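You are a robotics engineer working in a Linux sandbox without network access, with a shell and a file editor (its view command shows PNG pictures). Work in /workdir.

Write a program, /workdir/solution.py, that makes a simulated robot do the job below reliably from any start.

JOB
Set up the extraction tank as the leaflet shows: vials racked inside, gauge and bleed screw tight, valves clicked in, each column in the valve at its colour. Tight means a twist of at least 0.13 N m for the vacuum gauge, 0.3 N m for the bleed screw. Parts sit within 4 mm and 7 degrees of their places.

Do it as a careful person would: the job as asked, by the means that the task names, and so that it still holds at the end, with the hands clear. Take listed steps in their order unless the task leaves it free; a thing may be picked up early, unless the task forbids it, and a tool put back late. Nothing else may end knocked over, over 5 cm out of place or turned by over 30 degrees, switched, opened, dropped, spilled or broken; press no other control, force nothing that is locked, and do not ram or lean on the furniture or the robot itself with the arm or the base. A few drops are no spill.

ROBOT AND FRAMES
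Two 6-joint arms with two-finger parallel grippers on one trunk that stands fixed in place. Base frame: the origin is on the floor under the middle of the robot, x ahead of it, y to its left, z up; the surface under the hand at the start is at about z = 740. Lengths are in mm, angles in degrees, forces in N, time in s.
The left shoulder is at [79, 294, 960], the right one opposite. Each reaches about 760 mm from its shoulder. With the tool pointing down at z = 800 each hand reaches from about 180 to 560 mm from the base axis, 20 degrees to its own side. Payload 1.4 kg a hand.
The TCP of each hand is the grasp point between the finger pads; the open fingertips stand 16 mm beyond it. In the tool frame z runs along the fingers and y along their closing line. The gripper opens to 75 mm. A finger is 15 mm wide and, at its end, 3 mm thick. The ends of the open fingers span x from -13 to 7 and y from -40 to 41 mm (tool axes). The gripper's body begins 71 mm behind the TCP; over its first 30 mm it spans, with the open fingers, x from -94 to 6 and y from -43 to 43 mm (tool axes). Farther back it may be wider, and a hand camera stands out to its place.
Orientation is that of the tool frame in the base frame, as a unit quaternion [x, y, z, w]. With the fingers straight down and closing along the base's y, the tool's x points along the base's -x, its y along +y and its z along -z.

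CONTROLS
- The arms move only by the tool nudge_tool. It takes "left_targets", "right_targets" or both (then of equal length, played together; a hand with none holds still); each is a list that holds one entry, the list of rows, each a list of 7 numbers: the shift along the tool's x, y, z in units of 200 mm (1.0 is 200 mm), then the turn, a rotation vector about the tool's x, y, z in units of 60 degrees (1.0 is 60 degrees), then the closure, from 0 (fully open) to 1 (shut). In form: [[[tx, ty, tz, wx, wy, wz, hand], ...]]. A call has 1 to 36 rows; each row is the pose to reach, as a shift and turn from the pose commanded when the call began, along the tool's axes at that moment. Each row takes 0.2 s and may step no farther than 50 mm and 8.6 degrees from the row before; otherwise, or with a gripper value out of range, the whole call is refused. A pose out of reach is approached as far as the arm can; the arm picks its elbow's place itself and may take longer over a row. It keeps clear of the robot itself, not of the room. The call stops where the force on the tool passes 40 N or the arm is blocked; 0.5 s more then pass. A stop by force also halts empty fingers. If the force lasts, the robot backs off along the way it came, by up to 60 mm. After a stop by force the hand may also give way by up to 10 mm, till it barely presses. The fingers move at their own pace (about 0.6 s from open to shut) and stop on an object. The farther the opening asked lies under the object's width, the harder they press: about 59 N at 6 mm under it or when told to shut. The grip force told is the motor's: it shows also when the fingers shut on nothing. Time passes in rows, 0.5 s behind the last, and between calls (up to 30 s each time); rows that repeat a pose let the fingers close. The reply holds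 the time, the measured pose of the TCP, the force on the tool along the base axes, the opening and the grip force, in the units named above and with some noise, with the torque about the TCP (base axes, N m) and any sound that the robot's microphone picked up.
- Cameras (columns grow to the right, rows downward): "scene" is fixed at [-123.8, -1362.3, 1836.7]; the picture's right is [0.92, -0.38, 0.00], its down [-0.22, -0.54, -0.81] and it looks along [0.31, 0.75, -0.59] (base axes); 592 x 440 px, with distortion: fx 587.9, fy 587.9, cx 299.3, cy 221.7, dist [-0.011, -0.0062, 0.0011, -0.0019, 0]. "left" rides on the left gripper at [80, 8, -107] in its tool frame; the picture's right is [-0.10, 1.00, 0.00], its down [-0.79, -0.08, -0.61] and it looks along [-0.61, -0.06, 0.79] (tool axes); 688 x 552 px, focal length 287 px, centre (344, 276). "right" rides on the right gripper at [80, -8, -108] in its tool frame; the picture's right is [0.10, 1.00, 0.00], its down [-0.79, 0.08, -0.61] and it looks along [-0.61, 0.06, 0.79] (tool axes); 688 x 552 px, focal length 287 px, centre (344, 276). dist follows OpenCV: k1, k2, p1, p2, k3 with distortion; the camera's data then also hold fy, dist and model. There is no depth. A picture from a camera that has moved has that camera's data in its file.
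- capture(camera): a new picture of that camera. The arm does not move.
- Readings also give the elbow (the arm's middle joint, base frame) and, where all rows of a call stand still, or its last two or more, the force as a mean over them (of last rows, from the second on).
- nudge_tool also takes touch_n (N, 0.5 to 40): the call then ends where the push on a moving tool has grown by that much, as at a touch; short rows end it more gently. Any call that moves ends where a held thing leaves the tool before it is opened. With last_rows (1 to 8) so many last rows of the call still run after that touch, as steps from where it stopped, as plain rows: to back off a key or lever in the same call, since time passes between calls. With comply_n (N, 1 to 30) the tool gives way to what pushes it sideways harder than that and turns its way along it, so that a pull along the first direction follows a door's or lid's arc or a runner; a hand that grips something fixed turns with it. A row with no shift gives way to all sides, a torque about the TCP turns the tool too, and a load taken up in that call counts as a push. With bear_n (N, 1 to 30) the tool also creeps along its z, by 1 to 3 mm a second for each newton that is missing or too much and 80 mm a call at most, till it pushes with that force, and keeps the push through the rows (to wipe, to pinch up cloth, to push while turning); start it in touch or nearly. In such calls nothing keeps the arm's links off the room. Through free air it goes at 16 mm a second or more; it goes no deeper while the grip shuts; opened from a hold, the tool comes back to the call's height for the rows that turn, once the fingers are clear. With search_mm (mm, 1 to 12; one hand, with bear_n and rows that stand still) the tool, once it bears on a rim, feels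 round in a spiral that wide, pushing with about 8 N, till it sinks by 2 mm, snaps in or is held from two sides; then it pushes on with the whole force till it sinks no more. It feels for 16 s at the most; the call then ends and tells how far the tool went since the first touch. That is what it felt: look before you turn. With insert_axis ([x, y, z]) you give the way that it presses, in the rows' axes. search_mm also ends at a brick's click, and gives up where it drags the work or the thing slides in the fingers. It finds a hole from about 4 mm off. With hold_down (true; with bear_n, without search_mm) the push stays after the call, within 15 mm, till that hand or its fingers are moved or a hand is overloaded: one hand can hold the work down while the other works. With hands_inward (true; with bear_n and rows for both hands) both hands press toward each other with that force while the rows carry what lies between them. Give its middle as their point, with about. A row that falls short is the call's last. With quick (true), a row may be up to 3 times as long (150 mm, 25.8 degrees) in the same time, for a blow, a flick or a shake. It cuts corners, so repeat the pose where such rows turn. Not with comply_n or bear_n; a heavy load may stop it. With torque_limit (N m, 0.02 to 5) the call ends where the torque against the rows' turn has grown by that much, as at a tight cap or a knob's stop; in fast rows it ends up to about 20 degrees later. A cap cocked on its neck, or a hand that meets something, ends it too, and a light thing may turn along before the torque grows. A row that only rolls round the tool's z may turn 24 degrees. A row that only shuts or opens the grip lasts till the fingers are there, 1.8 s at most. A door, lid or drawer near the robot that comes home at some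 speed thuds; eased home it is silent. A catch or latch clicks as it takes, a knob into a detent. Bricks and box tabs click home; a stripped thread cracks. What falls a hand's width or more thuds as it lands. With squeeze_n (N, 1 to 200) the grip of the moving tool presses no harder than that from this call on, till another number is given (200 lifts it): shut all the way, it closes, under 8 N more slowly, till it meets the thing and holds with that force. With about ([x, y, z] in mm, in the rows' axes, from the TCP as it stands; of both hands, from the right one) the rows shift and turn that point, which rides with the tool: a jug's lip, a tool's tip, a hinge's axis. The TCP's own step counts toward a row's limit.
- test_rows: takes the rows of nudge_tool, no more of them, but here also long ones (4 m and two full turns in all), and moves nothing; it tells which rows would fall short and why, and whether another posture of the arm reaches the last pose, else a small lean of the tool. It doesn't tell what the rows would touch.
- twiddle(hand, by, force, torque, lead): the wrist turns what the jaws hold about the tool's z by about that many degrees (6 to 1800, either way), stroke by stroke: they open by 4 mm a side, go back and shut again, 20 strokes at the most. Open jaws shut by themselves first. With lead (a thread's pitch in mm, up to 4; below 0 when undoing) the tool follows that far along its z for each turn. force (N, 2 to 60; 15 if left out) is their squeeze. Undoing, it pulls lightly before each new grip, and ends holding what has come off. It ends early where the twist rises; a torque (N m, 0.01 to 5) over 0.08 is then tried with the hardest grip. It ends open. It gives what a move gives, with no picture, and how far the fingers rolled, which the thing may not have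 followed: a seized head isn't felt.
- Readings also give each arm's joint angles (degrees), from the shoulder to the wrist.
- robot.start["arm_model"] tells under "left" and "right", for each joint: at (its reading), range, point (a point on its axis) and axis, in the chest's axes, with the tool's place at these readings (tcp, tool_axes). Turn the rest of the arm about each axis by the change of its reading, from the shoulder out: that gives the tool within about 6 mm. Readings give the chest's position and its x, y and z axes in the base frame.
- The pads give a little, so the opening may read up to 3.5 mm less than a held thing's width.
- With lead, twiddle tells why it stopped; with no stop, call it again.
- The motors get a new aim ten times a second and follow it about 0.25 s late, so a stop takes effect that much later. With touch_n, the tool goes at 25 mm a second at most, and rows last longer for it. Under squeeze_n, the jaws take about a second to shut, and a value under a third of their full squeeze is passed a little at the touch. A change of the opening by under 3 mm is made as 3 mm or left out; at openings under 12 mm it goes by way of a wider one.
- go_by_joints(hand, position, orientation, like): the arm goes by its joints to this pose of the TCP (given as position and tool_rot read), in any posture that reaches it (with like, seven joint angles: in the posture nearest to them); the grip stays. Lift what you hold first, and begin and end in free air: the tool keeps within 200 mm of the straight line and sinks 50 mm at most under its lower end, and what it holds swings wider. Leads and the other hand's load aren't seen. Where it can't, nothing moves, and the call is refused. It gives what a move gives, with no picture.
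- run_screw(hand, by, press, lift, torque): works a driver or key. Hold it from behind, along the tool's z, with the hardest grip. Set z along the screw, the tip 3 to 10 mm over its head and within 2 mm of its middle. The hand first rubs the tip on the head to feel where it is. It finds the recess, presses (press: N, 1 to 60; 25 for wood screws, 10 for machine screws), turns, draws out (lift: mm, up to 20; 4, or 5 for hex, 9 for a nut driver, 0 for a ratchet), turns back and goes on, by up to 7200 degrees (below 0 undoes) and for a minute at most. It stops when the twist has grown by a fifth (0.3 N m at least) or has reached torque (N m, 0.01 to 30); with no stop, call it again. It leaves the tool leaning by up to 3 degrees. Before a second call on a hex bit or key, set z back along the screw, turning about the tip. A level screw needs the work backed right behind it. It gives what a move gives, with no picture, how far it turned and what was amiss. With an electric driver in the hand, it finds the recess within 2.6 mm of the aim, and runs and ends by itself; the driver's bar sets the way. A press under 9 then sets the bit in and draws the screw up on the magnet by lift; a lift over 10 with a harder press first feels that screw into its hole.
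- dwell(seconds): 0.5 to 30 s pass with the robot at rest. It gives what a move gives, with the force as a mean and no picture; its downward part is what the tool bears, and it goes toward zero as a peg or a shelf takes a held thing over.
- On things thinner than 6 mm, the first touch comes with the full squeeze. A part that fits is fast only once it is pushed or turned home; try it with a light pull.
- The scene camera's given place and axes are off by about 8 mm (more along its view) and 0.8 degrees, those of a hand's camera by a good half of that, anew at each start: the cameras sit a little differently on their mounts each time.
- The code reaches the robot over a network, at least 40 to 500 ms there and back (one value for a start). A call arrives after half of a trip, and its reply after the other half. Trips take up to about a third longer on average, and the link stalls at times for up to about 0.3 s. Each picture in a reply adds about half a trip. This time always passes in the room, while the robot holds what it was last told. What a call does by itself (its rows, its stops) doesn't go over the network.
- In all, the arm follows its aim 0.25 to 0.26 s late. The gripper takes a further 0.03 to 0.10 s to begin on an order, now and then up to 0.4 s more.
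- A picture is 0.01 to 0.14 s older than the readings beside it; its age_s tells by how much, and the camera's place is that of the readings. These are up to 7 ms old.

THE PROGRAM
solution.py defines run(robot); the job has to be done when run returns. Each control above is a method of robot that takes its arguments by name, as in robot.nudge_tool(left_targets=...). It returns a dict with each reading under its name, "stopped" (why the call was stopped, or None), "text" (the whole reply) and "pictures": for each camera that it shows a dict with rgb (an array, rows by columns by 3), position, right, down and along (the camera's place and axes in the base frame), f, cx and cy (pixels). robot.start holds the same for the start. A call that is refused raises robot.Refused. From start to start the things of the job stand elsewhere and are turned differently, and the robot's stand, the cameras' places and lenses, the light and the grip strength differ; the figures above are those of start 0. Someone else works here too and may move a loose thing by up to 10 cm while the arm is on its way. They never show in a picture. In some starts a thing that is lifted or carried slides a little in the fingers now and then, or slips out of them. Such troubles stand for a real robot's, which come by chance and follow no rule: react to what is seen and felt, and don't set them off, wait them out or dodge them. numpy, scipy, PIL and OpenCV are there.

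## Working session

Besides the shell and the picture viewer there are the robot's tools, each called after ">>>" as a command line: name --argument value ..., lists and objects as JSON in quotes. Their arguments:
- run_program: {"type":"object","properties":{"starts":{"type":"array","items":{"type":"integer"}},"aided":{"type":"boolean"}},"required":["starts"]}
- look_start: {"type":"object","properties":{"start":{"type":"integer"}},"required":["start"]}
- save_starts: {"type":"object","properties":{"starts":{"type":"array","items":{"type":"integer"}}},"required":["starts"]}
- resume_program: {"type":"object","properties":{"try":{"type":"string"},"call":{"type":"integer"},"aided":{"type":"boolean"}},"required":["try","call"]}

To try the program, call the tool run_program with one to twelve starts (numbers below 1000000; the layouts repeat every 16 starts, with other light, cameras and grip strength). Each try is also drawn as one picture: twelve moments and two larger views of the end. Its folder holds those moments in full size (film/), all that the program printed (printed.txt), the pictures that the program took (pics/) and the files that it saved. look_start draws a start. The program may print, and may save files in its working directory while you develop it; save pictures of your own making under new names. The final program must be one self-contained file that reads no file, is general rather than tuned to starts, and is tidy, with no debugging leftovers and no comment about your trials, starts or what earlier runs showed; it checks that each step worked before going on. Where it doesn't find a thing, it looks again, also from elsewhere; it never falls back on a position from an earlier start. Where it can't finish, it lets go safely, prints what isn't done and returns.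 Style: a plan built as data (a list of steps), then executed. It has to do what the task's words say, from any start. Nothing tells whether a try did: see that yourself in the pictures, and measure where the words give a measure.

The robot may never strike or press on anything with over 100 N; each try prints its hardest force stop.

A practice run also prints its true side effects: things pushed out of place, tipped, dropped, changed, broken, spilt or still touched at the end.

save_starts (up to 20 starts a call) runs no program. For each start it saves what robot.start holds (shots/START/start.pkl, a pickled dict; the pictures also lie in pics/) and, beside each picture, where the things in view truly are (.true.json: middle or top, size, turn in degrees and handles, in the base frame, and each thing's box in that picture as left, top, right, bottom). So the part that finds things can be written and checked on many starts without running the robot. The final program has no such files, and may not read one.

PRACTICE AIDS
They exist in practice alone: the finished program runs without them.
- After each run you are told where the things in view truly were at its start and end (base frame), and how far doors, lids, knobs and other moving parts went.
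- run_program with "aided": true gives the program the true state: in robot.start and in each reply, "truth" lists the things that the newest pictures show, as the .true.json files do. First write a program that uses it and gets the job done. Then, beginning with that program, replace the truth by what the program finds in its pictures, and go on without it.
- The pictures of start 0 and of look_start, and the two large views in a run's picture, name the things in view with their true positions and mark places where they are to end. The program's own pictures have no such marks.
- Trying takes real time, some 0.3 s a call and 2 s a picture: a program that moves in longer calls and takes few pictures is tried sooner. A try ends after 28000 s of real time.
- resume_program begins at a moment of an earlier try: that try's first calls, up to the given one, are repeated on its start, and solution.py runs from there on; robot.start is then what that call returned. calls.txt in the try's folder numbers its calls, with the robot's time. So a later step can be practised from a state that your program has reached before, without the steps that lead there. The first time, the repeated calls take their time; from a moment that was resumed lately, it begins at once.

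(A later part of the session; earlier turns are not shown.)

```bash
cd /workdir && cat src/a_motion.py src/b_shapes.py
```

```text
import re
from collections import namedtuple
from functools import cached_property, lru_cache
from itertools import product

import cv2
import numpy as np
from scipy.spatial.transform import Rotation

UP = np.array([0.0, 0.0, 1.0])
BENCH = 740.0
JOINTS = [0, 1, 3, 4, 5, 6]
SPRINGS = np.array([80.0, 80.0, 80.0, 10.0, 10.0, 10.0])     # N m per radian
DEAD_BAND = np.radians([0.43, 0.86, 0.6, 0.6, 0.4, 0.52])    # first guess, refined while moving
BACKLASH = np.radians([0.15, 0.06, 0.0, 0.05, 0.08, 0.06])
LINK_MASSES = [1.5, 1.0, 0.45, 0.4, 0.7]
FULL_OPENING = 75.0


class Trouble(Exception):
    """A step did not work as it should."""


# ---------------------------------------------------------------- geometry

def unit(v):
    v = np.asarray(v, float)
    return v / np.maximum(np.linalg.norm(v, axis=-1, keepdims=True), 1e-12)


def norm(v):
    return float(np.linalg.norm(v))


def cross(a, b):
    return np.array([a[1] * b[2] - a[2] * b[1], a[2] * b[0] - a[0] * b[2], a[0] * b[1] - a[1] * b[0]])


def angle_about(axis, a, b):
    """The turn in radians about a unit axis that takes a toward b."""
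    return np.arctan2(axis @ cross(a, b), a @ b - (a @ axis) * (b @ axis))


def turn(v):
    return cv2.Rodrigues(np.asarray(v, float))[0]


def turn_of(R):
    return Rotation.from_matrix(R).as_rotvec()


def frame(p=(0, 0, 0), R=np.eye(3)):
    T = np.eye(4)
    T[:3, :3], T[:3, 3] = R, p
    return T


def inverse(T):
    return frame(-T[:3, :3].T @ T[:3, 3], T[:3, :3].T)


def apply(T, points):
    return np.asarray(points, float) @ T[:3, :3].T + T[:3, 3]


def shifted(T, d):
    return frame(T[:3, 3] + d, T[:3, :3])


def blend(A, B, s):
    return frame(A[:3, 3] + s * (B[:3, 3] - A[:3, 3]),
                 turn(s * turn_of(B[:3, :3] @ A[:3, :3].T)) @ A[:3, :3])


def gap(A, B):
    """Distance in mm and angle in degrees between two frames."""
    return norm(A[:3, 3] - B[:3, 3]), np.degrees(norm(turn_of(A[:3, :3] @ B[:3, :3].T)))


def spin(degrees):
    return turn([0, 0, np.radians(degrees)])


def heading(v):
    return float(np.degrees(np.arctan2(v[1], v[0])))


def wrap(degrees, period=360.0):
    return (degrees + period / 2) % period - period / 2


def tool(p, yaw=0.0, pitch=0.0):
    """Tool frame that faces along yaw; pitch 0 points down, 90 points level. The pads stay upright."""
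    return frame(p, spin(yaw) @ turn([0, -np.radians(pitch), 0]) @ np.diag([-1.0, 1.0, -1.0]))


# ---------------------------------------------------------------- arms

class Chain:
    """Kinematics of one arm."""

    def __init__(self, model, chest):
        self.at = np.radians(np.array(model["at"])[JOINTS])
        self.low, self.high = np.radians(np.array(model["range"])[JOINTS]).T
        self.points = np.array(model["point"])[JOINTS] + chest
        self.axes = unit(np.array(model["axis"])[JOINTS])
        axes = Rotation.from_matrix(np.array(model["tool_axes"]).T).as_matrix()
        self.home = frame(np.array(model["tcp"]) + chest, axes)
        self.home_wrist = self.points[4] + self.axes[4] * (self.axes[4] @ (self.points[5] - self.points[4]))
        self.wrist = apply(inverse(self.home), self.home_wrist)
        self.low[2] = self.at[2] - angle_about(self.axes[1], *np.diff(self.points[1:4], axis=0))    # elbow straight

    def forward(self, q):
        """The tool frame, and a point on and the direction of each joint's axis."""
        R, t = np.eye(3), np.zeros(3)
        points, axes = np.empty((6, 3)), np.empty((6, 3))
        for j in range(6):
            points[j], axes[j] = R @ self.points[j] + t, R @ self.axes[j]
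            R = R @ turn(self.axes[j] * (q[j] - self.at[j]))
            t = points[j] - R @ self.points[j]
        return frame(t, R) @ self.home, points, axes

    def jacobian(self, q):
        T, points, axes = self.forward(q)
        return np.vstack([np.cross(axes, T[:3, 3] - points).T, axes.T])

    def solve(self, T):
        """Joint angles with the elbow up for a tool frame, whatever their ranges; None if it is too far."""
        (post, shoulder, elbow, knee), (pan, pitch, _, _, bend, roll) = self.points[:4], self.axes
        wrist = apply(T, self.wrist)
        first = angle_about(pan, self.home_wrist - post, wrist - post)
        back = turn(-first * pan)
        R, wrist = back @ T[:3, :3] @ self.home[:3, :3].T, post + back @ (wrist - post)
        fifth = np.arccos(np.clip(pitch @ R @ roll * np.sign(pitch @ cross(roll, bend)), -1, 1)) - self.at[4]
        total = angle_about(pitch, turn(fifth * bend) @ roll, R @ roll)
        sixth = angle_about(roll, pitch, (turn(total * pitch) @ turn(fifth * bend)).T @ R @ pitch)
        span = wrist - turn(total * pitch) @ (self.home_wrist - knee) - shoulder
        upper, lower = elbow - shoulder, knee - elbow
        cosine = (span @ span - upper @ upper - lower @ lower) / (2 * norm(upper) * norm(lower))
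        if abs(cosine) > 1:
            return None
        third = np.arccos(cosine) + self.low[2] - self.at[2]
        second = angle_about(pitch, upper + turn(third * pitch) @ lower, span)
        return wrap(self.at + [first, second, third, total - second - third, fifth, sixth], 2 * np.pi)

    def strength(self, q):
        """How many newtons the arm can bear down with before a joint yields too far."""
        return float((0.19 * SPRINGS / np.maximum(1e-3 * np.abs(self.jacobian(q)[2]), 1e-6)).min())

    def weight_torques(self, q):
        T, points, axes = self.forward(q)
        centres = np.array([(points[1] + points[2]) / 2, (points[2] + points[3]) / 2,
                            (points[3] + points[4]) / 2, points[4], points[5] + 30 * T[:3, 2]])
        moments = np.array(LINK_MASSES)[:, None] * centres
        torques = np.zeros(6)
        for j in range(1, 6):
            lever = moments[j - 1:].sum(0) - sum(LINK_MASSES[j - 1:]) * points[j]
            torques[j] = -9.81e-3 * (lever[1] * axes[j, 0] - lever[0] * axes[j, 1])
        return torques


class Drive:
    """Moves one arm by joint paths and makes up for its soft, sticky joints."""

    def __init__(self, name, start):
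        self.name = name
        self.chain = Chain(start["arm_model"][name], np.array([0.0, 0.0, round(start["chest position"][2])]))
        self.closure = max(0.0, 1 - start[name + "_opening"] / FULL_OPENING)
        self.q = None
        self.read(start)
        self.lag = np.stack([np.zeros(6), DEAD_BAND], 1)          # per joint: bias and half dead band
        self.lag_cov = np.array([np.diag([0.01 ** 2, (0.4 * w) ** 2]) for w in DEAD_BAND])
        self.anchor()

    def read(self, reply):
        name = self.name
        self.told = frame(reply[name + "_position"], Rotation.from_quat(reply[name + "_tool_rot"]).as_matrix())
        rough = np.radians(np.array(reply[name + "_joint angles"])[JOINTS])
        T = self.chain.forward(rough)[0]
        J = self.chain.jacobian(rough) * np.array([10, 10, 10, 1e3, 1e3, 1e3])[:, None]
        error = np.r_[10 * (self.told[:3, 3] - T[:3, 3]), 1e3 * turn_of(self.told[:3, :3] @ T[:3, :3].T)]
        self.motors = rough + np.linalg.solve(J.T @ J + 1e6 * np.eye(6), J.T @ error)
        self.trail(self.motors if self.q is None else self.q)
        self.opening = reply[name + "_opening"]
        self.grip_force = reply[name + "_grip_force"]
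        self.force = np.array(reply[name + "_contact_force"])
        self.torque = np.array(reply[name + "_ft_torque"])

    def trail(self, before):
        """The joints stay where they were before, as far as the gears' backlash lets them."""
        self.q = np.clip(before, self.motors - BACKLASH, self.motors + BACKLASH)

    def anchor(self):
        """Takes the command to be where the arm is, after a call that moved it by itself."""
        self.aim = self.motors.copy()
        self.way = np.zeros(6)
        self.lag[:, 0] = 0
        self.unsettle(0.015)

    def unsettle(self, radians):
        self.lag_cov[:, 0, 0] += radians ** 2

    def aims(self, path, wrench=None):
        """Commanded joint angles that make the arm follow a path while it pushes with a wrench."""
        out, way, mark = [], self.way.copy(), self.q.copy()
        for k, q in enumerate(path):
            moving = np.abs(q - mark) > np.radians(0.04)
            way[moving] = np.sign(q - mark)[moving]
            mark[moving] = q[moving]
            aim = q + self.lag[:, 0] + self.lag[:, 1] * way
            if wrench is not None:
                aim = aim + self.chain.jacobian(q).T @ (wrench[k] * [1e-3, 1e-3, 1e-3, 1, 1, 1]) / SPRINGS
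            out.append(np.clip(aim, self.chain.low + 0.004, self.chain.high - 0.004))
        return out, way

    def learn(self, before):
        """Updates the friction model from where a move through free air has ended."""
        travel = np.abs(self.q - before).max()
        for j in range(6):
            P = self.lag_cov[j] + np.diag([(0.0012 + 0.012 * min(travel, 1.0)) ** 2, 0.0003 ** 2])
            h = np.array([1.0, self.way[j]])
            gain = P @ h / (h @ P @ h + 0.0006 ** 2)
            self.lag[j] += gain * (self.aim[j] - self.q[j] - h @ self.lag[j])
            self.lag[j, 1] = np.clip(self.lag[j, 1], 0.2 * DEAD_BAND[j], 2.5 * DEAD_BAND[j])
            self.lag_cov[j] = P - np.outer(gain, h @ P)

    def batch(self, aims):
        """How many of some commanded postures fit into one call, whose turn has to stay under half a circle."""
        origin = self.chain.forward(self.aim)[0]
        return next((k for k, aim in enumerate(aims[:36]) if gap(origin, self.chain.forward(aim)[0])[1] > 150), len(aims[:36]))

    def rows(self, aims):
        origin = inverse(self.chain.forward(self.aim)[0])
        frames = [origin @ self.chain.forward(aim)[0] for aim in aims]
        return [[float(v) for v in np.r_[T[:3, 3] / 200, np.degrees(turn_of(T[:3, :3])) / 60, self.closure]] for T in frames]


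class Body:
    """Both arms, and the calls that move them."""

    def __init__(self, robot):
        self.robot = robot
        self.drives = {name: Drive(name, robot.start) for name in ("left", "right")}
        self.snaps = 0                            # how often something has been heard to snap in
        self.stop = ""                            # why the last call was stopped

    def take(self, reply):
        for drive in self.drives.values():
            drive.read(reply)
        self.stop = reply["stopped"] or ""
        self.snaps += any(line.startswith("heard") and ("snap" in line or "click" in line) for line in reply["text"].splitlines())
        return reply

    def readings(self):
        return {name: (drive.q, drive.opening) for name, drive in self.drives.items()}

    def send(self, aims, **options):
        """Plays commanded joint paths of equal length; says whether they ran to their end."""
        drives = [self.drives[name] for name in aims]
        rows = {drive.name: [] for drive in drives}
        last = {drive.name: drive.aim for drive in drives}
        for k in range(len(aims[drives[0].name])):
            steps = [gap(d.chain.forward(last[d.name])[0], d.chain.forward(aims[d.name][k])[0]) for d in drives]
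            parts = int(max(max(mm / 44, degrees / 7.6) for mm, degrees in steps)) + 1
            for name in rows:
                rows[name] += [last[name] + (aims[name][k] - last[name]) * (i + 1) / parts for i in range(parts)]
                last[name] = aims[name][k]
        while rows[drives[0].name]:
            count = min(drive.batch(rows[drive.name]) for drive in drives)
            targets = {drive.name + "_targets": [drive.rows(rows[drive.name][:count])] for drive in drives}
            reply = self.take(self.robot.nudge_tool(**targets, **options))
            short = re.search(r"out of reach.*?row (\d+)", reply["text"])
            for drive in drives:
                drive.aim = rows[drive.name][(int(short[1]) if short else count) - 1]
                del rows[drive.name][:count]
                if reply["stopped"]:
                    drive.anchor()
                elif short:
                    drive.unsettle(0.01)
            if reply["stopped"] or short:
                return False
        return True

    def follow(self, paths, wrenches=None, slop=np.inf, **options):
        """Moves along joint paths, one per arm; a miss of under slop mm is put down to the joints' friction."""
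        count = max(len(path) for path in paths.values())
        aims, before = {}, {}
        for name, path in paths.items():
            drive = self.drives[name]
            before[name] = drive.q
            aims[name], drive.way = drive.aims(path, (wrenches or {}).get(name))
            aims[name] += [aims[name][-1]] * (count - len(path))
        done = self.send(aims, **options)
        for name, path in paths.items() if done else ():
            drive, came = self.drives[name], before[name].copy()
            for q in path:
                came = np.where(np.abs(q - path[-1]) > np.radians(1), q, came)
            drive.trail(came)
            if gap(drive.told, drive.chain.forward(path[-1])[0])[0] < slop:
                drive.learn(before[name])
        return done

# ---------------------------------------------------------------- shapes

# Colours of upward faces, as multiples of the bench's colour.
TONES = {
    "black": (0.39, 0.4, 0.42), "hole": (0.18, 0.18, 0.18), "white": (1.45, 1.45, 1.47), "grey": (1.22, 1.25, 1.28),
    "floor": (1.06, 1.14, 1.13), "slate": (0.72, 0.78, 0.88), "teal": (0.53, 0.8, 0.95), "brown": (0.64, 0.42, 0.33),
    "brass": (1.2, 0.93, 0.3), "red": (1.21, 0.47, 0.45), "yellow": (1.41, 1.18, 0.39), "green": (0.44, 0.96, 0.57),
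    "blue": (0.43, 0.7, 1.33), "purple": (0.81, 0.53, 1.1), "glass": None,
}
COLOURS = ["red", "yellow", "green", "blue", "purple"]
PITCH = 34.0                                      # between ports, and between the rack's holes
SLOTS = [PITCH * (k - 2) for k in range(5)]
STORES = [48.0 * (k - 2) for k in range(5)]       # holes of the strips that the small parts come in
STUD = 111.6
FACES = [(0, 1, 2), (4, 5, 6), (0, 1, 4), (2, 3, 6), (0, 2, 4), (1, 3, 5)]
SEAMS = [(a, a | bit) for a in range(8) for bit in (1, 2, 4) if not a & bit]


def brick(x, y, z, tone):
    """A box; a single number stands for a half width."""
    x, y = [(-v, v) if np.isscalar(v) else v for v in (x, y)]
    return np.array([[a, b, c] for a in x for b in y for c in z], float), tone


def rod(radius, z, tone, x=0.0):
    return np.array([x, 0.0, radius, *z]), tone


def walls(x, y, thickness, z, tone):
    return [brick(x, sorted((s * y, s * (y - thickness))), z, tone) for s in (-1, 1)] + \
           [brick(sorted((s * x, s * (x - thickness))), y - thickness, z, tone) for s in (-1, 1)]


def spaced(a, b, step):
    count = max(1, int(round(norm(b - a) / step)))
    return a + (b - a) * ((np.arange(count) + 0.5) / count)[:, None]


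class Shape:
    """A rigid thing made of six-sided bricks and of rods along its z."""

    def __init__(self, *solids, shaded_to=-np.inf):
        self.shaded_to = shaded_to                # edges under this height are lost in the thing's own shadow
        bricks = [(data, tone) for data, tone in solids if data.ndim == 2]
        rods = [(data, tone) for data, tone in solids if data.ndim == 1]
        self.corners = np.array([data for data, _ in bricks]).reshape(-1, 8, 3)
        self.rods = np.array([data for data, _ in rods]).reshape(-1, 5)
        self.opaque = np.array([TONES[tone] is not None for _, tone in bricks], bool)
        self.tones = np.array([TONES[tone] for _, tone in bricks + rods if TONES[tone]])
        a, b, c = (self.corners[:, list(k)] for k in zip(*FACES))
        normals = unit(np.cross(b - a, c - a))
        normals *= np.sign(((a - self.corners.mean(1, keepdims=True)) * normals).sum(2, keepdims=True))
        self.normals, self.offsets = normals, (normals * a).sum(2)
        ends = [self.rods[:, [0, 1, k]] + self.rods[:, [2]] * [x, y, 0]
                for k in (3, 4) for x, y in ((1, 0), (-1, 0), (0, 1), (0, -1))]
        self.extremes = np.vstack([self.corners.reshape(-1, 3)] + ends)
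        self.centre = (self.extremes.min(0) + self.extremes.max(0)) / 2
        self.half = self.extremes.max(0) - self.centre
        self.radius = np.linalg.norm(self.extremes - self.centre, axis=1).max()

    def cast(self, eye, rays):
        """For each unit ray from the eye: how far it goes, and the tone and the normal of what it hits."""
        reach, normals = [], []
        if self.opaque.any():
            faces = self.normals[self.opaque]
            slope = (rays @ faces.reshape(-1, 3).T).reshape(len(rays), -1, 6)
            t = (self.offsets[self.opaque] - faces @ eye) / np.where(np.abs(slope) < 1e-9, 1e-9, slope)
            entering = np.where(slope < 0, t, -np.inf)
            near = entering.max(2)
            reach.append(np.where((near > 0) & (near < np.where(slope >= 0, t, np.inf).min(2)), near, np.inf))
            normals.append(faces[np.arange(len(faces)), entering.argmax(2)])
        if len(self.rods):
            start, flat = eye[:2] - self.rods[:, :2], rays[:, :2]
            a, b = (flat ** 2).sum(1, keepdims=True) + 1e-12, flat @ start.T
            square = b ** 2 - a * ((start ** 2).sum(1) - self.rods[:, 2] ** 2)
            root = np.sqrt(np.maximum(square, 0))
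            caps = (self.rods[:, 3:] - eye[2]) / np.where(np.abs(rays[:, 2]) < 1e-9, 1e-9, rays[:, 2])[:, None, None]
            side = (-b - root) / a
            near, far = np.maximum(side, caps.min(2)), np.minimum((-b + root) / a, caps.max(2))
            reach.append(np.where((square > 0) & (near > 0) & (near < far), near, np.inf))
            radial = np.dstack([(start + side[..., None] * flat[:, None]) / self.rods[:, 2:3], np.zeros_like(side)])
            normals.append(np.where((side < near)[..., None], -np.sign(rays[:, 2])[:, None, None] * UP, radial))
        reach = np.hstack(reach)
        rows, first = np.arange(len(rays)), reach.argmin(1)
        return reach[rows, first], self.tones[first], np.concatenate(normals, 1)[rows, first]

    def edges(self, eye, step):
        """Points and directions of the edges and outlines that may show from the eye."""
        points, directions = [], []
        for corners, normals, offsets in zip(*(a[self.opaque] for a in (self.corners, self.normals, self.offsets))):
            facing = np.abs(corners @ normals.T - offsets)[:, normals @ eye > offsets] < 1e-3
            flat = abs(corners[1, 2] - corners[0, 2]) < 0.2
            for a, b in SEAMS:
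                if (facing[a] & facing[b]).any() and (a & b & 1 or not flat):
                    points.append(spaced(corners[a], corners[b], step))
                    directions.append(np.tile(unit(corners[b] - corners[a]), (len(points[-1]), 1)))
        for x, y, radius, low, high in self.rods:
            angles = np.linspace(0, 2 * np.pi, max(8, int(2 * np.pi * radius / step)), endpoint=False)
            ring = np.c_[np.cos(angles), np.sin(angles), 0 * angles]
            for z in ([high] if high - low < 0.2 else [low, high]):
                points.append([x, y, z] + radius * ring)
                directions.append(np.cross(UP, ring))
            away = eye[:2] - [x, y]
            if high - low > 1 and norm(away) > radius:
                for sign in (-1, 1):
                    angle = np.arctan2(away[1], away[0]) + sign * np.arccos(radius / norm(away))
                    foot = np.array([x + radius * np.cos(angle), y + radius * np.sin(angle), low])
                    points.append(spaced(foot, foot + (high - low) * UP, step))
                    directions.append(np.tile(UP, (len(points[-1]), 1)))
        points, directions = np.vstack(points), np.vstack(directions)
        return points[points[:, 2] > self.shaded_to], directions[points[:, 2] > self.shaded_to]

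    @cached_property
    def cloud(self):
        """Points on the surface, a few millimetres apart."""
        points = []
        for corners in self.corners:
            for a, b, c in FACES:
                u, v = corners[b] - corners[a], corners[c] - corners[a]
                s, t = (w.reshape(-1, 1) for w in np.meshgrid(*(np.linspace(0, 1, int(norm(w) / 8) + 2) for w in (u, v))))
                points.append(corners[a] + s * u + t * v + s * t * (corners[b | c] - corners[b] - v))
        for x, y, radius, low, high in self.rods:
            s, t = np.meshgrid(np.linspace(0, 2 * np.pi, int(0.8 * radius) + 6, endpoint=False),
                               np.linspace(low, high, int((high - low) / 8) + 2))
            points.append(np.c_[x + radius * np.cos(s.ravel()), y + radius * np.sin(s.ravel()), t.ravel()])
        points = np.vstack(points)
        return points[np.unique(np.round(points / 1.5), axis=0, return_index=True)[1]]

    def distance(self, points):
        """How far each point is from the shape at least; below zero inside."""
        found = [np.full(len(points), np.inf)]
        if len(self.corners):
            beyond = (points @ self.normals.reshape(-1, 3).T).reshape(len(points), -1, 6) - self.offsets
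            found.append(beyond.max(2).min(1))
        for x, y, radius, low, high in self.rods:
            found.append(np.maximum(np.hypot(points[:, 0] - x, points[:, 1] - y) - radius,
                                    np.maximum(low - points[:, 2], points[:, 2] - high)))
        return np.min(found, 0)


def decal(z):
    return z, z + 0.1


SHAPES = {
    "tank": Shape(brick(142, 50, (0, 7), "black"), brick(130.2, 39, (7, 12.7), "floor"),
                  *walls(130, 39, 7, (12.7, 92), "glass"), *walls(130.4, 39.2, 7.5, (92, 92.7), "black")),
    "rack": Shape(brick(121, 30, (0, 2.8), "teal"), brick(99.8, 14, (2.8, 9.2), "teal"), brick(99.8, 14, (32, 51.7), "teal"),
                  *[brick(sorted((92.4 * s, 99.8 * s)), 14, (9.2, 32), "teal") for s in (-1, 1)],
                  *[brick(sorted((92.4 * s, 99.8 * s)), 9.6, (51.7, 69.3), "teal") for s in (-1, 1)]),
    "lid": Shape(brick(122, 31, (0, 6), "black"), brick(130, 39, (6, 11.9), "grey"), brick(126, 15.1, (11.9, 25.6), "grey"),
                 *[brick((x - 12, x + 12), y, decal(11.9), colour)
                   for x, colour in zip(SLOTS, COLOURS) for y in ((-35, -19), (19, 35))],
                 *[rod(3.3, decal(25.6), "hole", x) for x in SLOTS],
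                 *[rod(4.8, (25.6, 37), "grey", x) for x in (-STUD, STUD)], shaded_to=10),
    "strip": Shape(brick(117.8, 16, (0, 14), "slate"), *[rod(3.8, decal(14), "hole", x) for x in STORES]),
    "tray": Shape(brick(117.8, 19, (0, 24.3), "slate")),
    "vial": Shape(rod(7.4, (0, 66), "brown"), rod(6.3, decal(66), "hole")),
    "gauge": Shape(rod(9.3, (0, 14.5), "brass"), rod(20, (14.5, 33), "black"), rod(18.2, decal(33), "white")),
    "screw": Shape(rod(9.1, (0, 13.3), "brass"), rod(13, (13.3, 26), "brass")),
    "valve": Shape(rod(3.1, (0, 10), "white"), rod(5.6, (10, 18), "black"), rod(7.2, (18, 32), "black"),
                   rod(3.8, decal(32), "hole")),
    **{colour: Shape(rod(3, (0, 10), "white"), rod(7.4, (10, 23), "white"), rod(7.4, (23, 54.5), colour),
                     rod(7.4, (54.5, 67.7), "white"), rod(9.6, (67.7, 70), "white")) for colour in COLOURS},
}

TRUNK = Shape(brick((-65, 158), 428, (780, 855), "black"), brick((-70, 10), 40, (855, 1500), "black"),
              *[brick((0, 120), (y - 55, y + 55), (855, 1030), "black") for y in (-300, 300)])

# Cuts through a finger along the tool's z: z, front x, back x, thickness.
FINGER = np.array([[16, 4, -3, 2], [13, 6.5, -6.3, 2.5], [6, 6.5, -12.5, 3.7], [-2, 6.5, -19.1, 5.2],
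                   [-12, 6.5, -25.3, 6.8], [-27, 6.5, -34.8, 12.9], [-42, 6.5, -45, 19.3], [-71, 6.5, -94, 24]])


@lru_cache(maxsize=None)
def gripper(opening, side):
    """The hand in its tool frame; side is 1 for the left hand and -1 for the right."""
    fingers = [(np.array([[cut[1 + a], sign * (opening / 2 + b * cut[3]), cut[0]]
                          for a in (0, 1) for b in (0, 1) for cut in pair]), "black")
               for sign in (-1, 1) for pair in zip(FINGER, FINGER[1:])]
    camera = apply(frame([80, 8 * side, -107.5], turn([0, np.radians(-37.7), 0])), brick((-42, 8), 15, (-27, 3), "glass")[0])
    return Shape(*fingers, brick((-94, 7), max(43, opening / 2 + 22), (-101, -71), "black"),
                 brick((-80, 2), opening / 2 + 1, (-71, -62), "black"),
                 rod(33, (-215, -101), "black", -44), (camera, "glass"), brick((-15, 70), 12, (-143, -120), "glass"))
```

```bash
cd /workdir && cat src/c_sight.py
```

```text
# ---------------------------------------------------------------- what is believed

class Thing:
    """A part, or a camera: its frame within its parent, which is a hand, another thing or nothing."""

    def __init__(self, kind, slot):
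        self.kind, self.slot = kind, slot
        self.name = kind + " column" * (kind in COLOURS)
        self.shape = SHAPES.get(kind)
        self.local, self.parent = None, None
        self.lost = self.shape is not None
        self.sunk_to = 0.0                        # the height up to which a holder hides it
        self.failed = []                          # the hands and grips that have not worked on it
        self.goal = None                          # the seat that it is bound for
        self.fast = False                         # whether a catch or a thread holds it there

    def pose(self):
        return self.local if self.parent is None else self.parent.pose() @ self.local

    def middle(self):
        return apply(self.pose(), self.shape.centre)

    def root(self):
        return self if self.parent is None else self.parent.root()

    def twists(self):
        """How the frame moves (at the base's origin) with each uncertain number."""
        J, R = np.zeros((6, UNKNOWNS)), np.eye(3)
        if self.parent is not None:
            J, R = self.parent.twists(), self.parent.pose()[:3, :3]
        J[:, self.slot] = carried(-self.pose()[:3, 3]) @ np.kron(np.eye(2), R)
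        return J

    def correct(self, step):
        self.local = twisted(self.local, step, self.local[:3, 3])


class Hand:
    """The true tool frame of an arm. Its errors: 6 joint offsets, 6 of play, 2 of sag and 5 of the shoulder's place."""

    def __init__(self, drive, slot):
        self.drive, self.name, self.chain, self.slot = drive, drive.name, drive.chain, slot
        self.side = 1 if self.name == "left" else -1
        self.errors = np.r_[np.zeros(12), SAG, np.zeros(5)]
        self.q, self.opening = drive.q, drive.opening
        self.parent = self.camera = self.held = self.gripped = self.source = self.grey = None
        self.cache = (None, None)

    @property
    def shape(self):
        return gripper(round(self.opening), self.side)

    def holds(self):
        return self.held is not None and self.opening > 0.65 * self.gripped

    def effects(self, q):
        torques = self.chain.weight_torques(q)
        return np.c_[np.eye(6), np.eye(6), torques * [0, 1, 1, 0, 0, 0], torques * [0, 0, 0, 1, 1, 1]]

    def base(self):
        return twisted(np.eye(4), np.r_[self.errors[14:], 0], self.chain.points[0])

    def forward(self, q):
        """The true tool frame and joint axes for a reading."""
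        T, points, axes = self.chain.forward(q + self.effects(q) @ self.errors[:14])
        base = self.base()
        return base @ T, apply(base, points), axes @ base[:3, :3].T

    def solve(self, T, exact=True):
        """The reading at which the tool truly has a frame; None if it is out of reach."""
        true = self.chain.solve(inverse(self.base()) @ T)
        if true is None:
            return None
        q = true - self.errors[:6]
        if exact:
            q = true - self.effects(q) @ self.errors[:14]
        return q if self.leeway(q) > 0 else None

    def leeway(self, q):
        """How many degrees the tightest joint has left, as it is read and as it truly stands."""
        offsets = self.errors[:6]
        return np.degrees(min((q + np.minimum(offsets, 0) - self.chain.low - STAY_OFF).min(),
                              (self.chain.high - STAY_OFF * [1, 1, 0, 1, 1, 1] - q - np.maximum(offsets, 0)).min()))

    def trunk_room(self, q, opening=40):
        """How far the hand keeps from the robot's body, both truly and as the robot reckons."""
        corners = gripper(round(opening), self.side).extremes
        return TRUNK.distance(np.vstack([apply(T, corners) for T in (self.forward(q)[0], self.chain.forward(q)[0])])).min()

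    def state(self):
        key = self.q.tobytes() + self.errors.tobytes()
        if key != self.cache[0]:
            self.cache = key, self.forward(self.q)
        return self.cache[1]

    def pose(self):
        return self.state()[0]

    def root(self):
        return self

    def twists(self):
        _, points, axes = self.state()
        J = np.zeros((6, UNKNOWNS))
        J[:, self.slot] = np.c_[np.vstack([np.cross(points, axes).T, axes.T]) @ self.effects(self.q),
                                carried(-points[0])[:, :5]]
        return J

    def correct(self, step):
        self.errors = self.errors + step


ARM_ERRORS = 19
UNKNOWNS = 2 * ARM_ERRORS + 6 * 26
COARSE = 4                                        # pixels to one of a rendering
PLAY = np.radians([0.07, 0.06, 0.08, 0.12, 0.1, 0.1])
STAY_OFF = np.radians([2, 2, 10, 1.5, 20, 1.5])    # from the joints' ends and from singular postures
SAG = np.radians([0.03, 0.45])                    # per N m, of the big and of the small joints


def carried(offset):
    """Takes a twist to a point that lies at an offset from its own."""
    M = np.eye(6)
    M[:3, 3:] = np.cross(offset, np.eye(3))
    return M


def twisted(T, twist, centre):
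    R = turn(twist[3:])
    return frame(centre + twist[:3] + R @ (T[:3, 3] - centre), R @ T[:3, :3])


def spread(mm, degrees):
    """Covariance of a twist from its standard deviations along and about each axis."""
    return np.diag(np.r_[np.broadcast_to(mm, 3), np.radians(np.broadcast_to(degrees, 3))] ** 2)


class Belief:
    """A Kalman filter over the arms' errors, the cameras' mounts and the poses of all parts."""

    def __init__(self, body, pictures):
        self.cov = np.zeros((UNKNOWNS, UNKNOWNS))
        self.hands = {name: Hand(drive, slice(ARM_ERRORS * k, ARM_ERRORS * (k + 1)))
                      for k, (name, drive) in enumerate(body.drives.items())}
        self.things = []
        self.area = None                          # the corners of the part of the bench that the job takes up
        for name, hand in self.hands.items():
            picture = pictures[name]
            axes = Rotation.from_matrix(np.c_[picture["right"], picture["down"], picture["along"]]).as_matrix()
            hand.camera = self.add("camera")
            hand.camera.local, hand.camera.parent = inverse(hand.drive.told) @ frame(picture["position"], axes), hand
        self.forget_arms()

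    def add(self, kind):
        first = 2 * ARM_ERRORS + 6 * len(self.things)
        self.things.append(Thing(kind, slice(first, first + 6)))
        return self.things[-1]

    def known(self):
        return [thing for thing in self.things if thing.shape and not thing.lost]

    def other(self, hand):
        return self.hands["right" if hand.name == "left" else "left"]

    def reset(self, block, cov):
        self.cov[block.slot, :] = self.cov[:, block.slot] = 0
        self.cov[block.slot, block.slot] = cov

    def forget_arms(self):
        for hand in self.hands.values():
            self.reset(hand, np.diag(np.r_[np.radians([0.8, 0.8, 0.8, 2.8, 1.6, 2.2]), PLAY, 0.6 * SAG,
                                           13, 4, 4, np.radians([0.4, 0.8])] ** 2))
            self.reset(hand.camera, spread([6, 5, 7], 0.6))

    def put(self, thing, T, cov, parent=None, pivot=None):
        """Sets a pose anew; cov is about the pivot and along the parent's axes."""
        thing.local, thing.parent, thing.lost = T if parent is None else inverse(parent.pose()) @ T, parent, False
        self.reset(thing, 0.0)
        self.loosen(thing, cov, thing.middle() if pivot is None else pivot)

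    def loosen(self, thing, cov, pivot):
        R = np.eye(3) if thing.parent is None else thing.parent.pose()[:3, :3]
        M = carried((thing.pose()[:3, 3] - pivot) @ R)
        self.cov[thing.slot, thing.slot] += M @ cov @ M.T

    def advance(self, readings):
        """Takes new joint readings and openings; the play fades with the way gone."""
        for name, (q, opening) in readings.items():
            hand = self.hands[name]
            kept = np.exp(-np.abs(q - hand.q).max() / 0.5)
            play = slice(hand.slot.start + 6, hand.slot.start + 12)
            self.cov[play, :] *= kept
            self.cov[:, play] *= kept
            self.cov[play, play] += np.diag(PLAY ** 2 * (1 - kept ** 2))
            hand.errors = hand.errors * np.r_[np.ones(6), np.full(6, kept), np.ones(7)]
            hand.q, hand.opening = q, opening

    def link(self, thing, seer):
        """How a thing's middle moves against another frame with each uncertain number."""
        return carried(apply(thing.pose(), thing.shape.centre)) @ (thing.twists() - seer.twists())

    def doubt(self, thing, seer):
        H = self.link(thing, seer)
        return H @ self.cov @ H.T

    def slack(self, hand, point):
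        """How unsure it is where a point by the known things lies, as a hand's camera sees it."""
        anchors = [thing.twists() for thing in self.known() if thing.parent is None][:1]
        H = carried(point) @ (hand.camera.twists() - sum(anchors))
        return H @ self.cov @ H.T

    def scene(self, without=None):
        things = self.known() + list(self.hands.values())
        return [(thing.shape, thing.pose()) for thing in things if thing is not without] + [(TRUNK, np.eye(4))]

    def rendering(self, view):
        """Coarse pictures of the depth, the colour and the number of the known things in a view."""
        self.advance(view.readings)
        eye = view.hand.camera.pose()
        grid = np.dstack(np.meshgrid(*(np.arange(0, n, COARSE) + (COARSE - 1) / 2 for n in view.size)))
        rays = view.rays(eye, grid.reshape(-1, 2))
        reach, colour, owner = cast(self.scene(), eye[:3, 3], rays)
        depth = (reach * (rays @ eye[:3, 2])).astype(np.float32).reshape(grid.shape[:2])
        near = cv2.erode(depth, np.ones((5, 5)))
        return np.where(near < 135, near, depth), colour.reshape(*depth.shape, 3).astype(np.float32), owner.reshape(depth.shape)

    def misfit(self, fit):
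        """The twist from where a fit saw its thing to where it is believed to be."""
        now, seen = fit.thing.pose(), fit.camera.pose() @ fit.relative
        centre = fit.thing.shape.centre
        return np.r_[apply(now, centre) - apply(seen, centre), turn_of(now[:3, :3] @ seen[:3, :3].T)]

    def surprise(self, fit):
        """Squared Mahalanobis distance between a fit and the belief."""
        weight, pull = fit.information()
        pull = pull - weight @ self.misfit(fit)
        return float(pull @ np.linalg.pinv(weight + weight @ self.doubt(fit.thing, fit.camera) @ weight, 1e-13) @ pull)

    def update(self, fit):
        total = np.zeros(UNKNOWNS)
        for _ in range(4):
            weight, pull = fit.information()
            H = self.link(fit.thing, fit.camera)
            gain = self.cov @ H.T @ np.linalg.inv(np.eye(6) + weight @ H @ self.cov @ H.T)
            step = gain @ (pull - weight @ (self.misfit(fit) - H @ total)) - total
            total += step
            for block in [*self.hands.values(), *self.things]:
                if block.parent is not None or block.shape is not None and step[block.slot].any():
                    block.correct(step[block.slot])
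            if norm((H @ step) * [1, 1, 1, 200, 200, 200]) < 1:
                break
        self.cov -= gain @ weight @ H @ self.cov
        self.cov = (self.cov + self.cov.T) / 2


# ---------------------------------------------------------------- pictures

class View:
    """One picture of a hand camera, in multiples of the bench's colour."""

    def __init__(self, belief, hand, picture, readings):
        self.hand, self.readings = hand, readings
        self.focal, self.middle = picture["f"], np.array([picture["cx"], picture["cy"]]) - 0.5
        rgb = cv2.GaussianBlur(np.asarray(picture["rgb"], np.float32), (0, 0), 0.7)
        self.size = np.array(rgb.shape[1::-1])
        belief.advance(readings)
        pixels = np.dstack(np.meshgrid(*(np.arange(6, n, 12) for n in self.size))).reshape(-1, 2)
        eye, rays = self.eye()[:3, 3], self.rays(self.eye(), pixels)
        reach = (BENCH - eye[2]) / np.minimum(rays[:, 2], -1e-3)
        bare = (reach < 450) & within_reach(eye + reach[:, None] * rays) & np.isinf(cast(belief.scene(), eye, rays)[0])
        if bare.sum() > 200 or hand.grey is None:
            hand.grey = commonest(rgb[pixels[bare, 1], pixels[bare, 0]], hand.grey)
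        self.image = rgb / hand.grey.astype(np.float32)

    def eye(self):
        """The camera's frame when the picture was taken, by what is now known of the arm."""
        return self.hand.forward(self.readings[self.hand.name][0])[0] @ self.hand.camera.local

    def project(self, camera, points):
        local = (points - camera[:3, 3]) @ camera[:3, :3]
        pixels = self.middle + self.focal * local[..., :2] / np.maximum(local[..., 2:], 1.0)
        return pixels, local

    def rays(self, camera, pixels):
        return unit(np.c_[(pixels - self.middle) / self.focal, np.ones(len(pixels))]) @ camera[:3, :3].T

    def inside(self, pixels, border=4):
        return ((pixels >= border) & (pixels <= self.size - 1 - border)).all(-1)


def sample(image, pixels):
    return cv2.remap(image, pixels.astype(np.float32), None, cv2.INTER_LINEAR, borderMode=cv2.BORDER_REPLICATE)


def commonest(colours, guess=None):
    grey = np.percentile(colours, 60, axis=0) if guess is None else guess
    for width in (0.35, 0.25, 0.15, 0.1):
        near = np.abs(colours / grey - 1).max(1) < width
        grey = np.median(colours[near], axis=0) if near.any() else grey
    return grey


def within_reach(places):
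    return (places[:, 0] > 130) & (places[:, 0] < 780) & (np.abs(places[:, 1]) < 720)


def cast(scene, eye, rays):
    """Distance, colour and place in the scene (a list of shapes with frames) of what each ray hits."""
    reach, colour, owner = np.full(len(rays), np.inf), np.ones((len(rays), 3)), np.full(len(rays), -1)
    for k, (shape, T) in enumerate(scene):
        to = apply(T, shape.centre) - eye
        near = np.flatnonzero(to @ to - np.maximum(rays @ to, 0) ** 2 < shape.radius ** 2)
        if len(near):
            t, tone, normal = shape.cast(apply(inverse(T), eye), rays[near] @ T[:3, :3])
            first = t < reach[near]
            near = near[first]
            reach[near], owner[near] = t[first], k
            colour[near] = tone[first] * (0.67 + 0.33 * normal[first] @ T[2, :3])[:, None]
    return reach, colour, owner


class Fit:
    """Fits the edges of a thing to a picture, starting from a pose with a given doubt."""

    def __init__(self, view, thing, T, doubt, others):
        self.view, self.thing, self.others = view, thing, others
        self.camera = view.hand.camera
        self.eye = self.camera.pose()
        self.T, self.moved = T, np.zeros(6)
        self.support = self.amount = 0.0
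        self.doubt = doubt + spread(0.3, 0.1)
        if self.outline() and (not self.search() or self.outline()):
            self.refine()
        self.relative = inverse(self.eye) @ self.T

    def outline(self):
        """Chooses the edge points that show, each with the step of colour expected across it."""
        view, shape, eye = self.view, self.thing.shape, self.eye[:3, 3]
        scale = norm(apply(self.T, shape.centre) - eye) / view.focal
        points, directions = shape.edges(apply(inverse(self.T), eye), scale * (2.2 if shape.radius < 60 else 5))
        points, directions = apply(self.T, points), directions @ self.T[:3, :3].T
        pixels, local = view.project(self.eye, points)
        along = view.project(self.eye, points + directions)[0] - pixels
        keep = view.inside(pixels) & (local[:, 2] > 30) & (np.linalg.norm(along, axis=1) * scale > 0.25)
        points, pixels, across = points[keep], pixels[keep], unit(along[keep])[:, ::-1] * [1, -1]
        if len(points) < 8:
            return False
        offsets = np.array([0, -1.4, 1.4])[:, None, None]
        scene = [(shape, self.T)] + self.others
        reach, colour, owner = (a.reshape(3, len(points), -1) for a in
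                                cast(scene, eye, view.rays(self.eye, (pixels + offsets * across).reshape(-1, 2))))
        depth = np.linalg.norm(points - eye, axis=1)
        wide = cast(self.others, eye, view.rays(self.eye, (pixels + 2.5 * offsets[1:] * across).reshape(-1, 2)))[0]
        self.expect(colour[1], colour[2])
        keep = (reach[0, :, 0] > depth - 0.8) & (wide.reshape(2, -1).min(0) > depth - 6) & (self.size > 1.5)
        keep &= (owner[1:, :, 0] == 0).any(0) & (points[:, 2] > self.thing.sunk_to)
        self.points, self.across = apply(inverse(self.T), points[keep]), across[keep]
        self.expect(colour[1, keep], colour[2, keep])
        return keep.sum() >= 8

    def expect(self, before, after):
        """Sets the steps of colour in a measure that makes little of light and shade on either side."""
        sides = np.stack([before, after], 2)
        self.whiten = np.linalg.inv(np.linalg.cholesky(0.065 ** 2 * np.eye(3) + 0.1 ** 2 * sides @ sides.transpose(0, 2, 1)))
        step = np.einsum("nij,nj->ni", self.whiten, after - before)
        self.contrast, self.size = unit(step), np.linalg.norm(step, axis=1)
        self.worth, self.brighter = np.minimum(self.size / 4, 1), np.sign((after - before).sum(1))

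    def profiles(self, offsets):
        """How sharply the colour steps as expected, at offsets across each edge; and the edges' leverage."""
        points = apply(self.T, self.points)
        pixels, local = self.view.project(self.eye, points)
        lever = np.c_[self.across, -(self.across * local[:, :2]).sum(1) / local[:, 2]] * self.view.focal / local[:, 2:]
        lever = lever @ self.eye[:3, :3].T
        lever = np.c_[lever, np.cross(points - apply(self.T, self.thing.shape.centre), lever)]
        if offsets is None:
            return lever
        places = pixels[:, None] + offsets[:, None] * self.across[:, None]
        half = 0.8 * self.across[:, None]
        steps = (sample(self.view.image, places + half) - sample(self.view.image, places - half)) @ self.whiten.transpose(0, 2, 1)
        along = np.einsum("ntc,nc->nt", steps, self.contrast)
        stray = np.sqrt(np.maximum((steps ** 2).sum(2) - along ** 2, 0))
        return np.maximum(along - 0.4 * stray, 0) * self.view.inside(places, 1), lever

    def shift(self, twist):
        self.T = twisted(self.T, twist, apply(self.T, self.thing.shape.centre))
        self.moved += twist

    def search(self):
        """Tries many poses within the doubt; says whether the best lies well off the first."""
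        root = np.linalg.cholesky(self.doubt + 1e-12 * np.eye(6))
        width = np.percentile(np.linalg.norm(self.profiles(None) @ root, axis=1), 90)
        if width < 0.7:
            return False
        span = min(3 * width + 2, 60)
        step = 0.5 if span < 12 else 1.0
        offsets = np.arange(-span, span, step)
        strength, lever = self.profiles(offsets)
        strength = (strength / (strength + 0.12 * self.size[:, None])).astype(np.float32)
        strength *= self.worth[:, None] * 60 / self.worth.sum()
        some = slice(None, None, len(lever) // 300 + 1)
        strength, lever = strength[some] * some.step, lever[some] @ root
        random = np.random.default_rng(0)
        best, scatter = np.zeros((1, 6)), 1.2
        while True:
            blur = max(0.25 * scatter * width, 0.5)
            smooth = cv2.GaussianBlur(strength, (2 * int(3 * blur / step) + 1, 1), blur / step) * max(1.0, blur / 1.2)
            tries = np.vstack([best, best[random.integers(len(best), size=700)] + scatter * random.normal(size=(700, 6))])
            at = np.clip((tries @ lever.T + span) / step + 0.5, 0, len(offsets) - 1).astype(int)
            score = smooth[np.arange(len(lever)), at].sum(1) - 0.25 * (tries ** 2).sum(1)
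            best = tries[np.argsort(-score)[:12]]
            if scatter * width < 0.8:
                break
            scatter *= 0.6
        self.shift(root @ best[0])
        return np.abs(lever @ best[0]).max() > 2

    def refine(self):
        offsets = np.arange(-3, 3.01, 0.5)
        prior = np.linalg.inv(self.doubt)
        for window in (1.6, 1.2, 1.0, 0.8):
            strength, lever = self.profiles(offsets)
            rows = np.arange(len(strength))
            peak = np.clip((strength * np.exp(-0.5 * (offsets / (1.5 * window)) ** 2)).argmax(1), 2, len(offsets) - 3)
            for _ in range(2):
                peak = np.clip(peak + np.sign(strength[rows, peak + 1] - strength[rows, peak - 1]).astype(int)
                               * (np.maximum(strength[rows, peak + 1], strength[rows, peak - 1]) > strength[rows, peak]),
                               1, len(offsets) - 2)
            before, top, after = (strength[rows, peak + k] for k in (-1, 0, 1))
            error = offsets[peak] + 0.25 * (after - before) / np.maximum(2 * top - before - after, 1e-6)
            sure = np.clip((top - 0.12) / (0.14 * self.size), 0, 1) * (top >= np.maximum(before, after))
            error = np.clip(error, -3, 3)
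            weights = sure * self.worth / (1 + (error / window) ** 2) ** 2 / 0.6 ** 2
            # Blur lets bright parts swell into dark ones; that shared shift is left out of the fit.
            swell = self.brighter * weights / np.sqrt(weights.sum() + 1 / 0.25 ** 2)
            self.weight = lever.T @ (weights[:, None] * lever) - np.outer(swell @ lever, swell @ lever)
            self.pull = lever.T @ (weights * error) - (swell @ lever) * (swell @ error)
            step = np.linalg.solve(self.weight + prior, self.pull - prior @ self.moved)
            self.shift(step)
            self.pull -= self.weight @ step
        self.errors, self.sure = error - lever @ step, sure
        worth = self.worth ** 2
        self.amount = worth.sum()
        self.support = float((worth * sure * (np.abs(self.errors) < 1.2)).sum() / worth.sum())

    def information(self):
        """The fit as a quadratic in the thing's twist, no sharper than the shapes are true."""
        R = np.kron(np.eye(2), self.camera.pose()[:3, :3] @ self.eye[:3, :3].T)
        soften = np.linalg.inv(np.eye(6) + self.weight @ spread(0.2, 10 / self.thing.shape.radius))
        return R @ soften @ self.weight @ R.T, R @ soften @ self.pull


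class FingerFit(Fit):
    """Fits the outline of a hand's own open fingers, which tells how its camera is mounted."""

    def outline(self):
        hand, points, across = self.thing, [], []
        for sign in (-1, 1):
            outer = np.c_[FINGER[:, 1], sign * (hand.opening / 2 + FINGER[:, 3]), FINGER[:, 0]]
            inner = np.c_[FINGER[:, 2], np.full(len(FINGER), sign * hand.opening / 2), FINGER[:, 0]]
            for line, outward in ((outer[1:-1], sign), (inner[1:-2], -sign)):
                for a, b in zip(line, line[1:]):
                    points.append(spaced(a, b, 1.5))
                    ends = self.view.project(self.eye, apply(self.T, [a, b, a + [0, outward, 0]]))[0]
                    normal = unit(ends[1] - ends[0])[::-1] * [1, -1]
                    across.append(np.tile(normal * np.sign(normal @ (ends[2] - ends[0])), (len(points[-1]), 1)))
        self.points, self.across = np.vstack(points), np.vstack(across)
        self.expect(np.full((len(self.points), 3), 0.4), np.ones((len(self.points), 3)))
        return True
```

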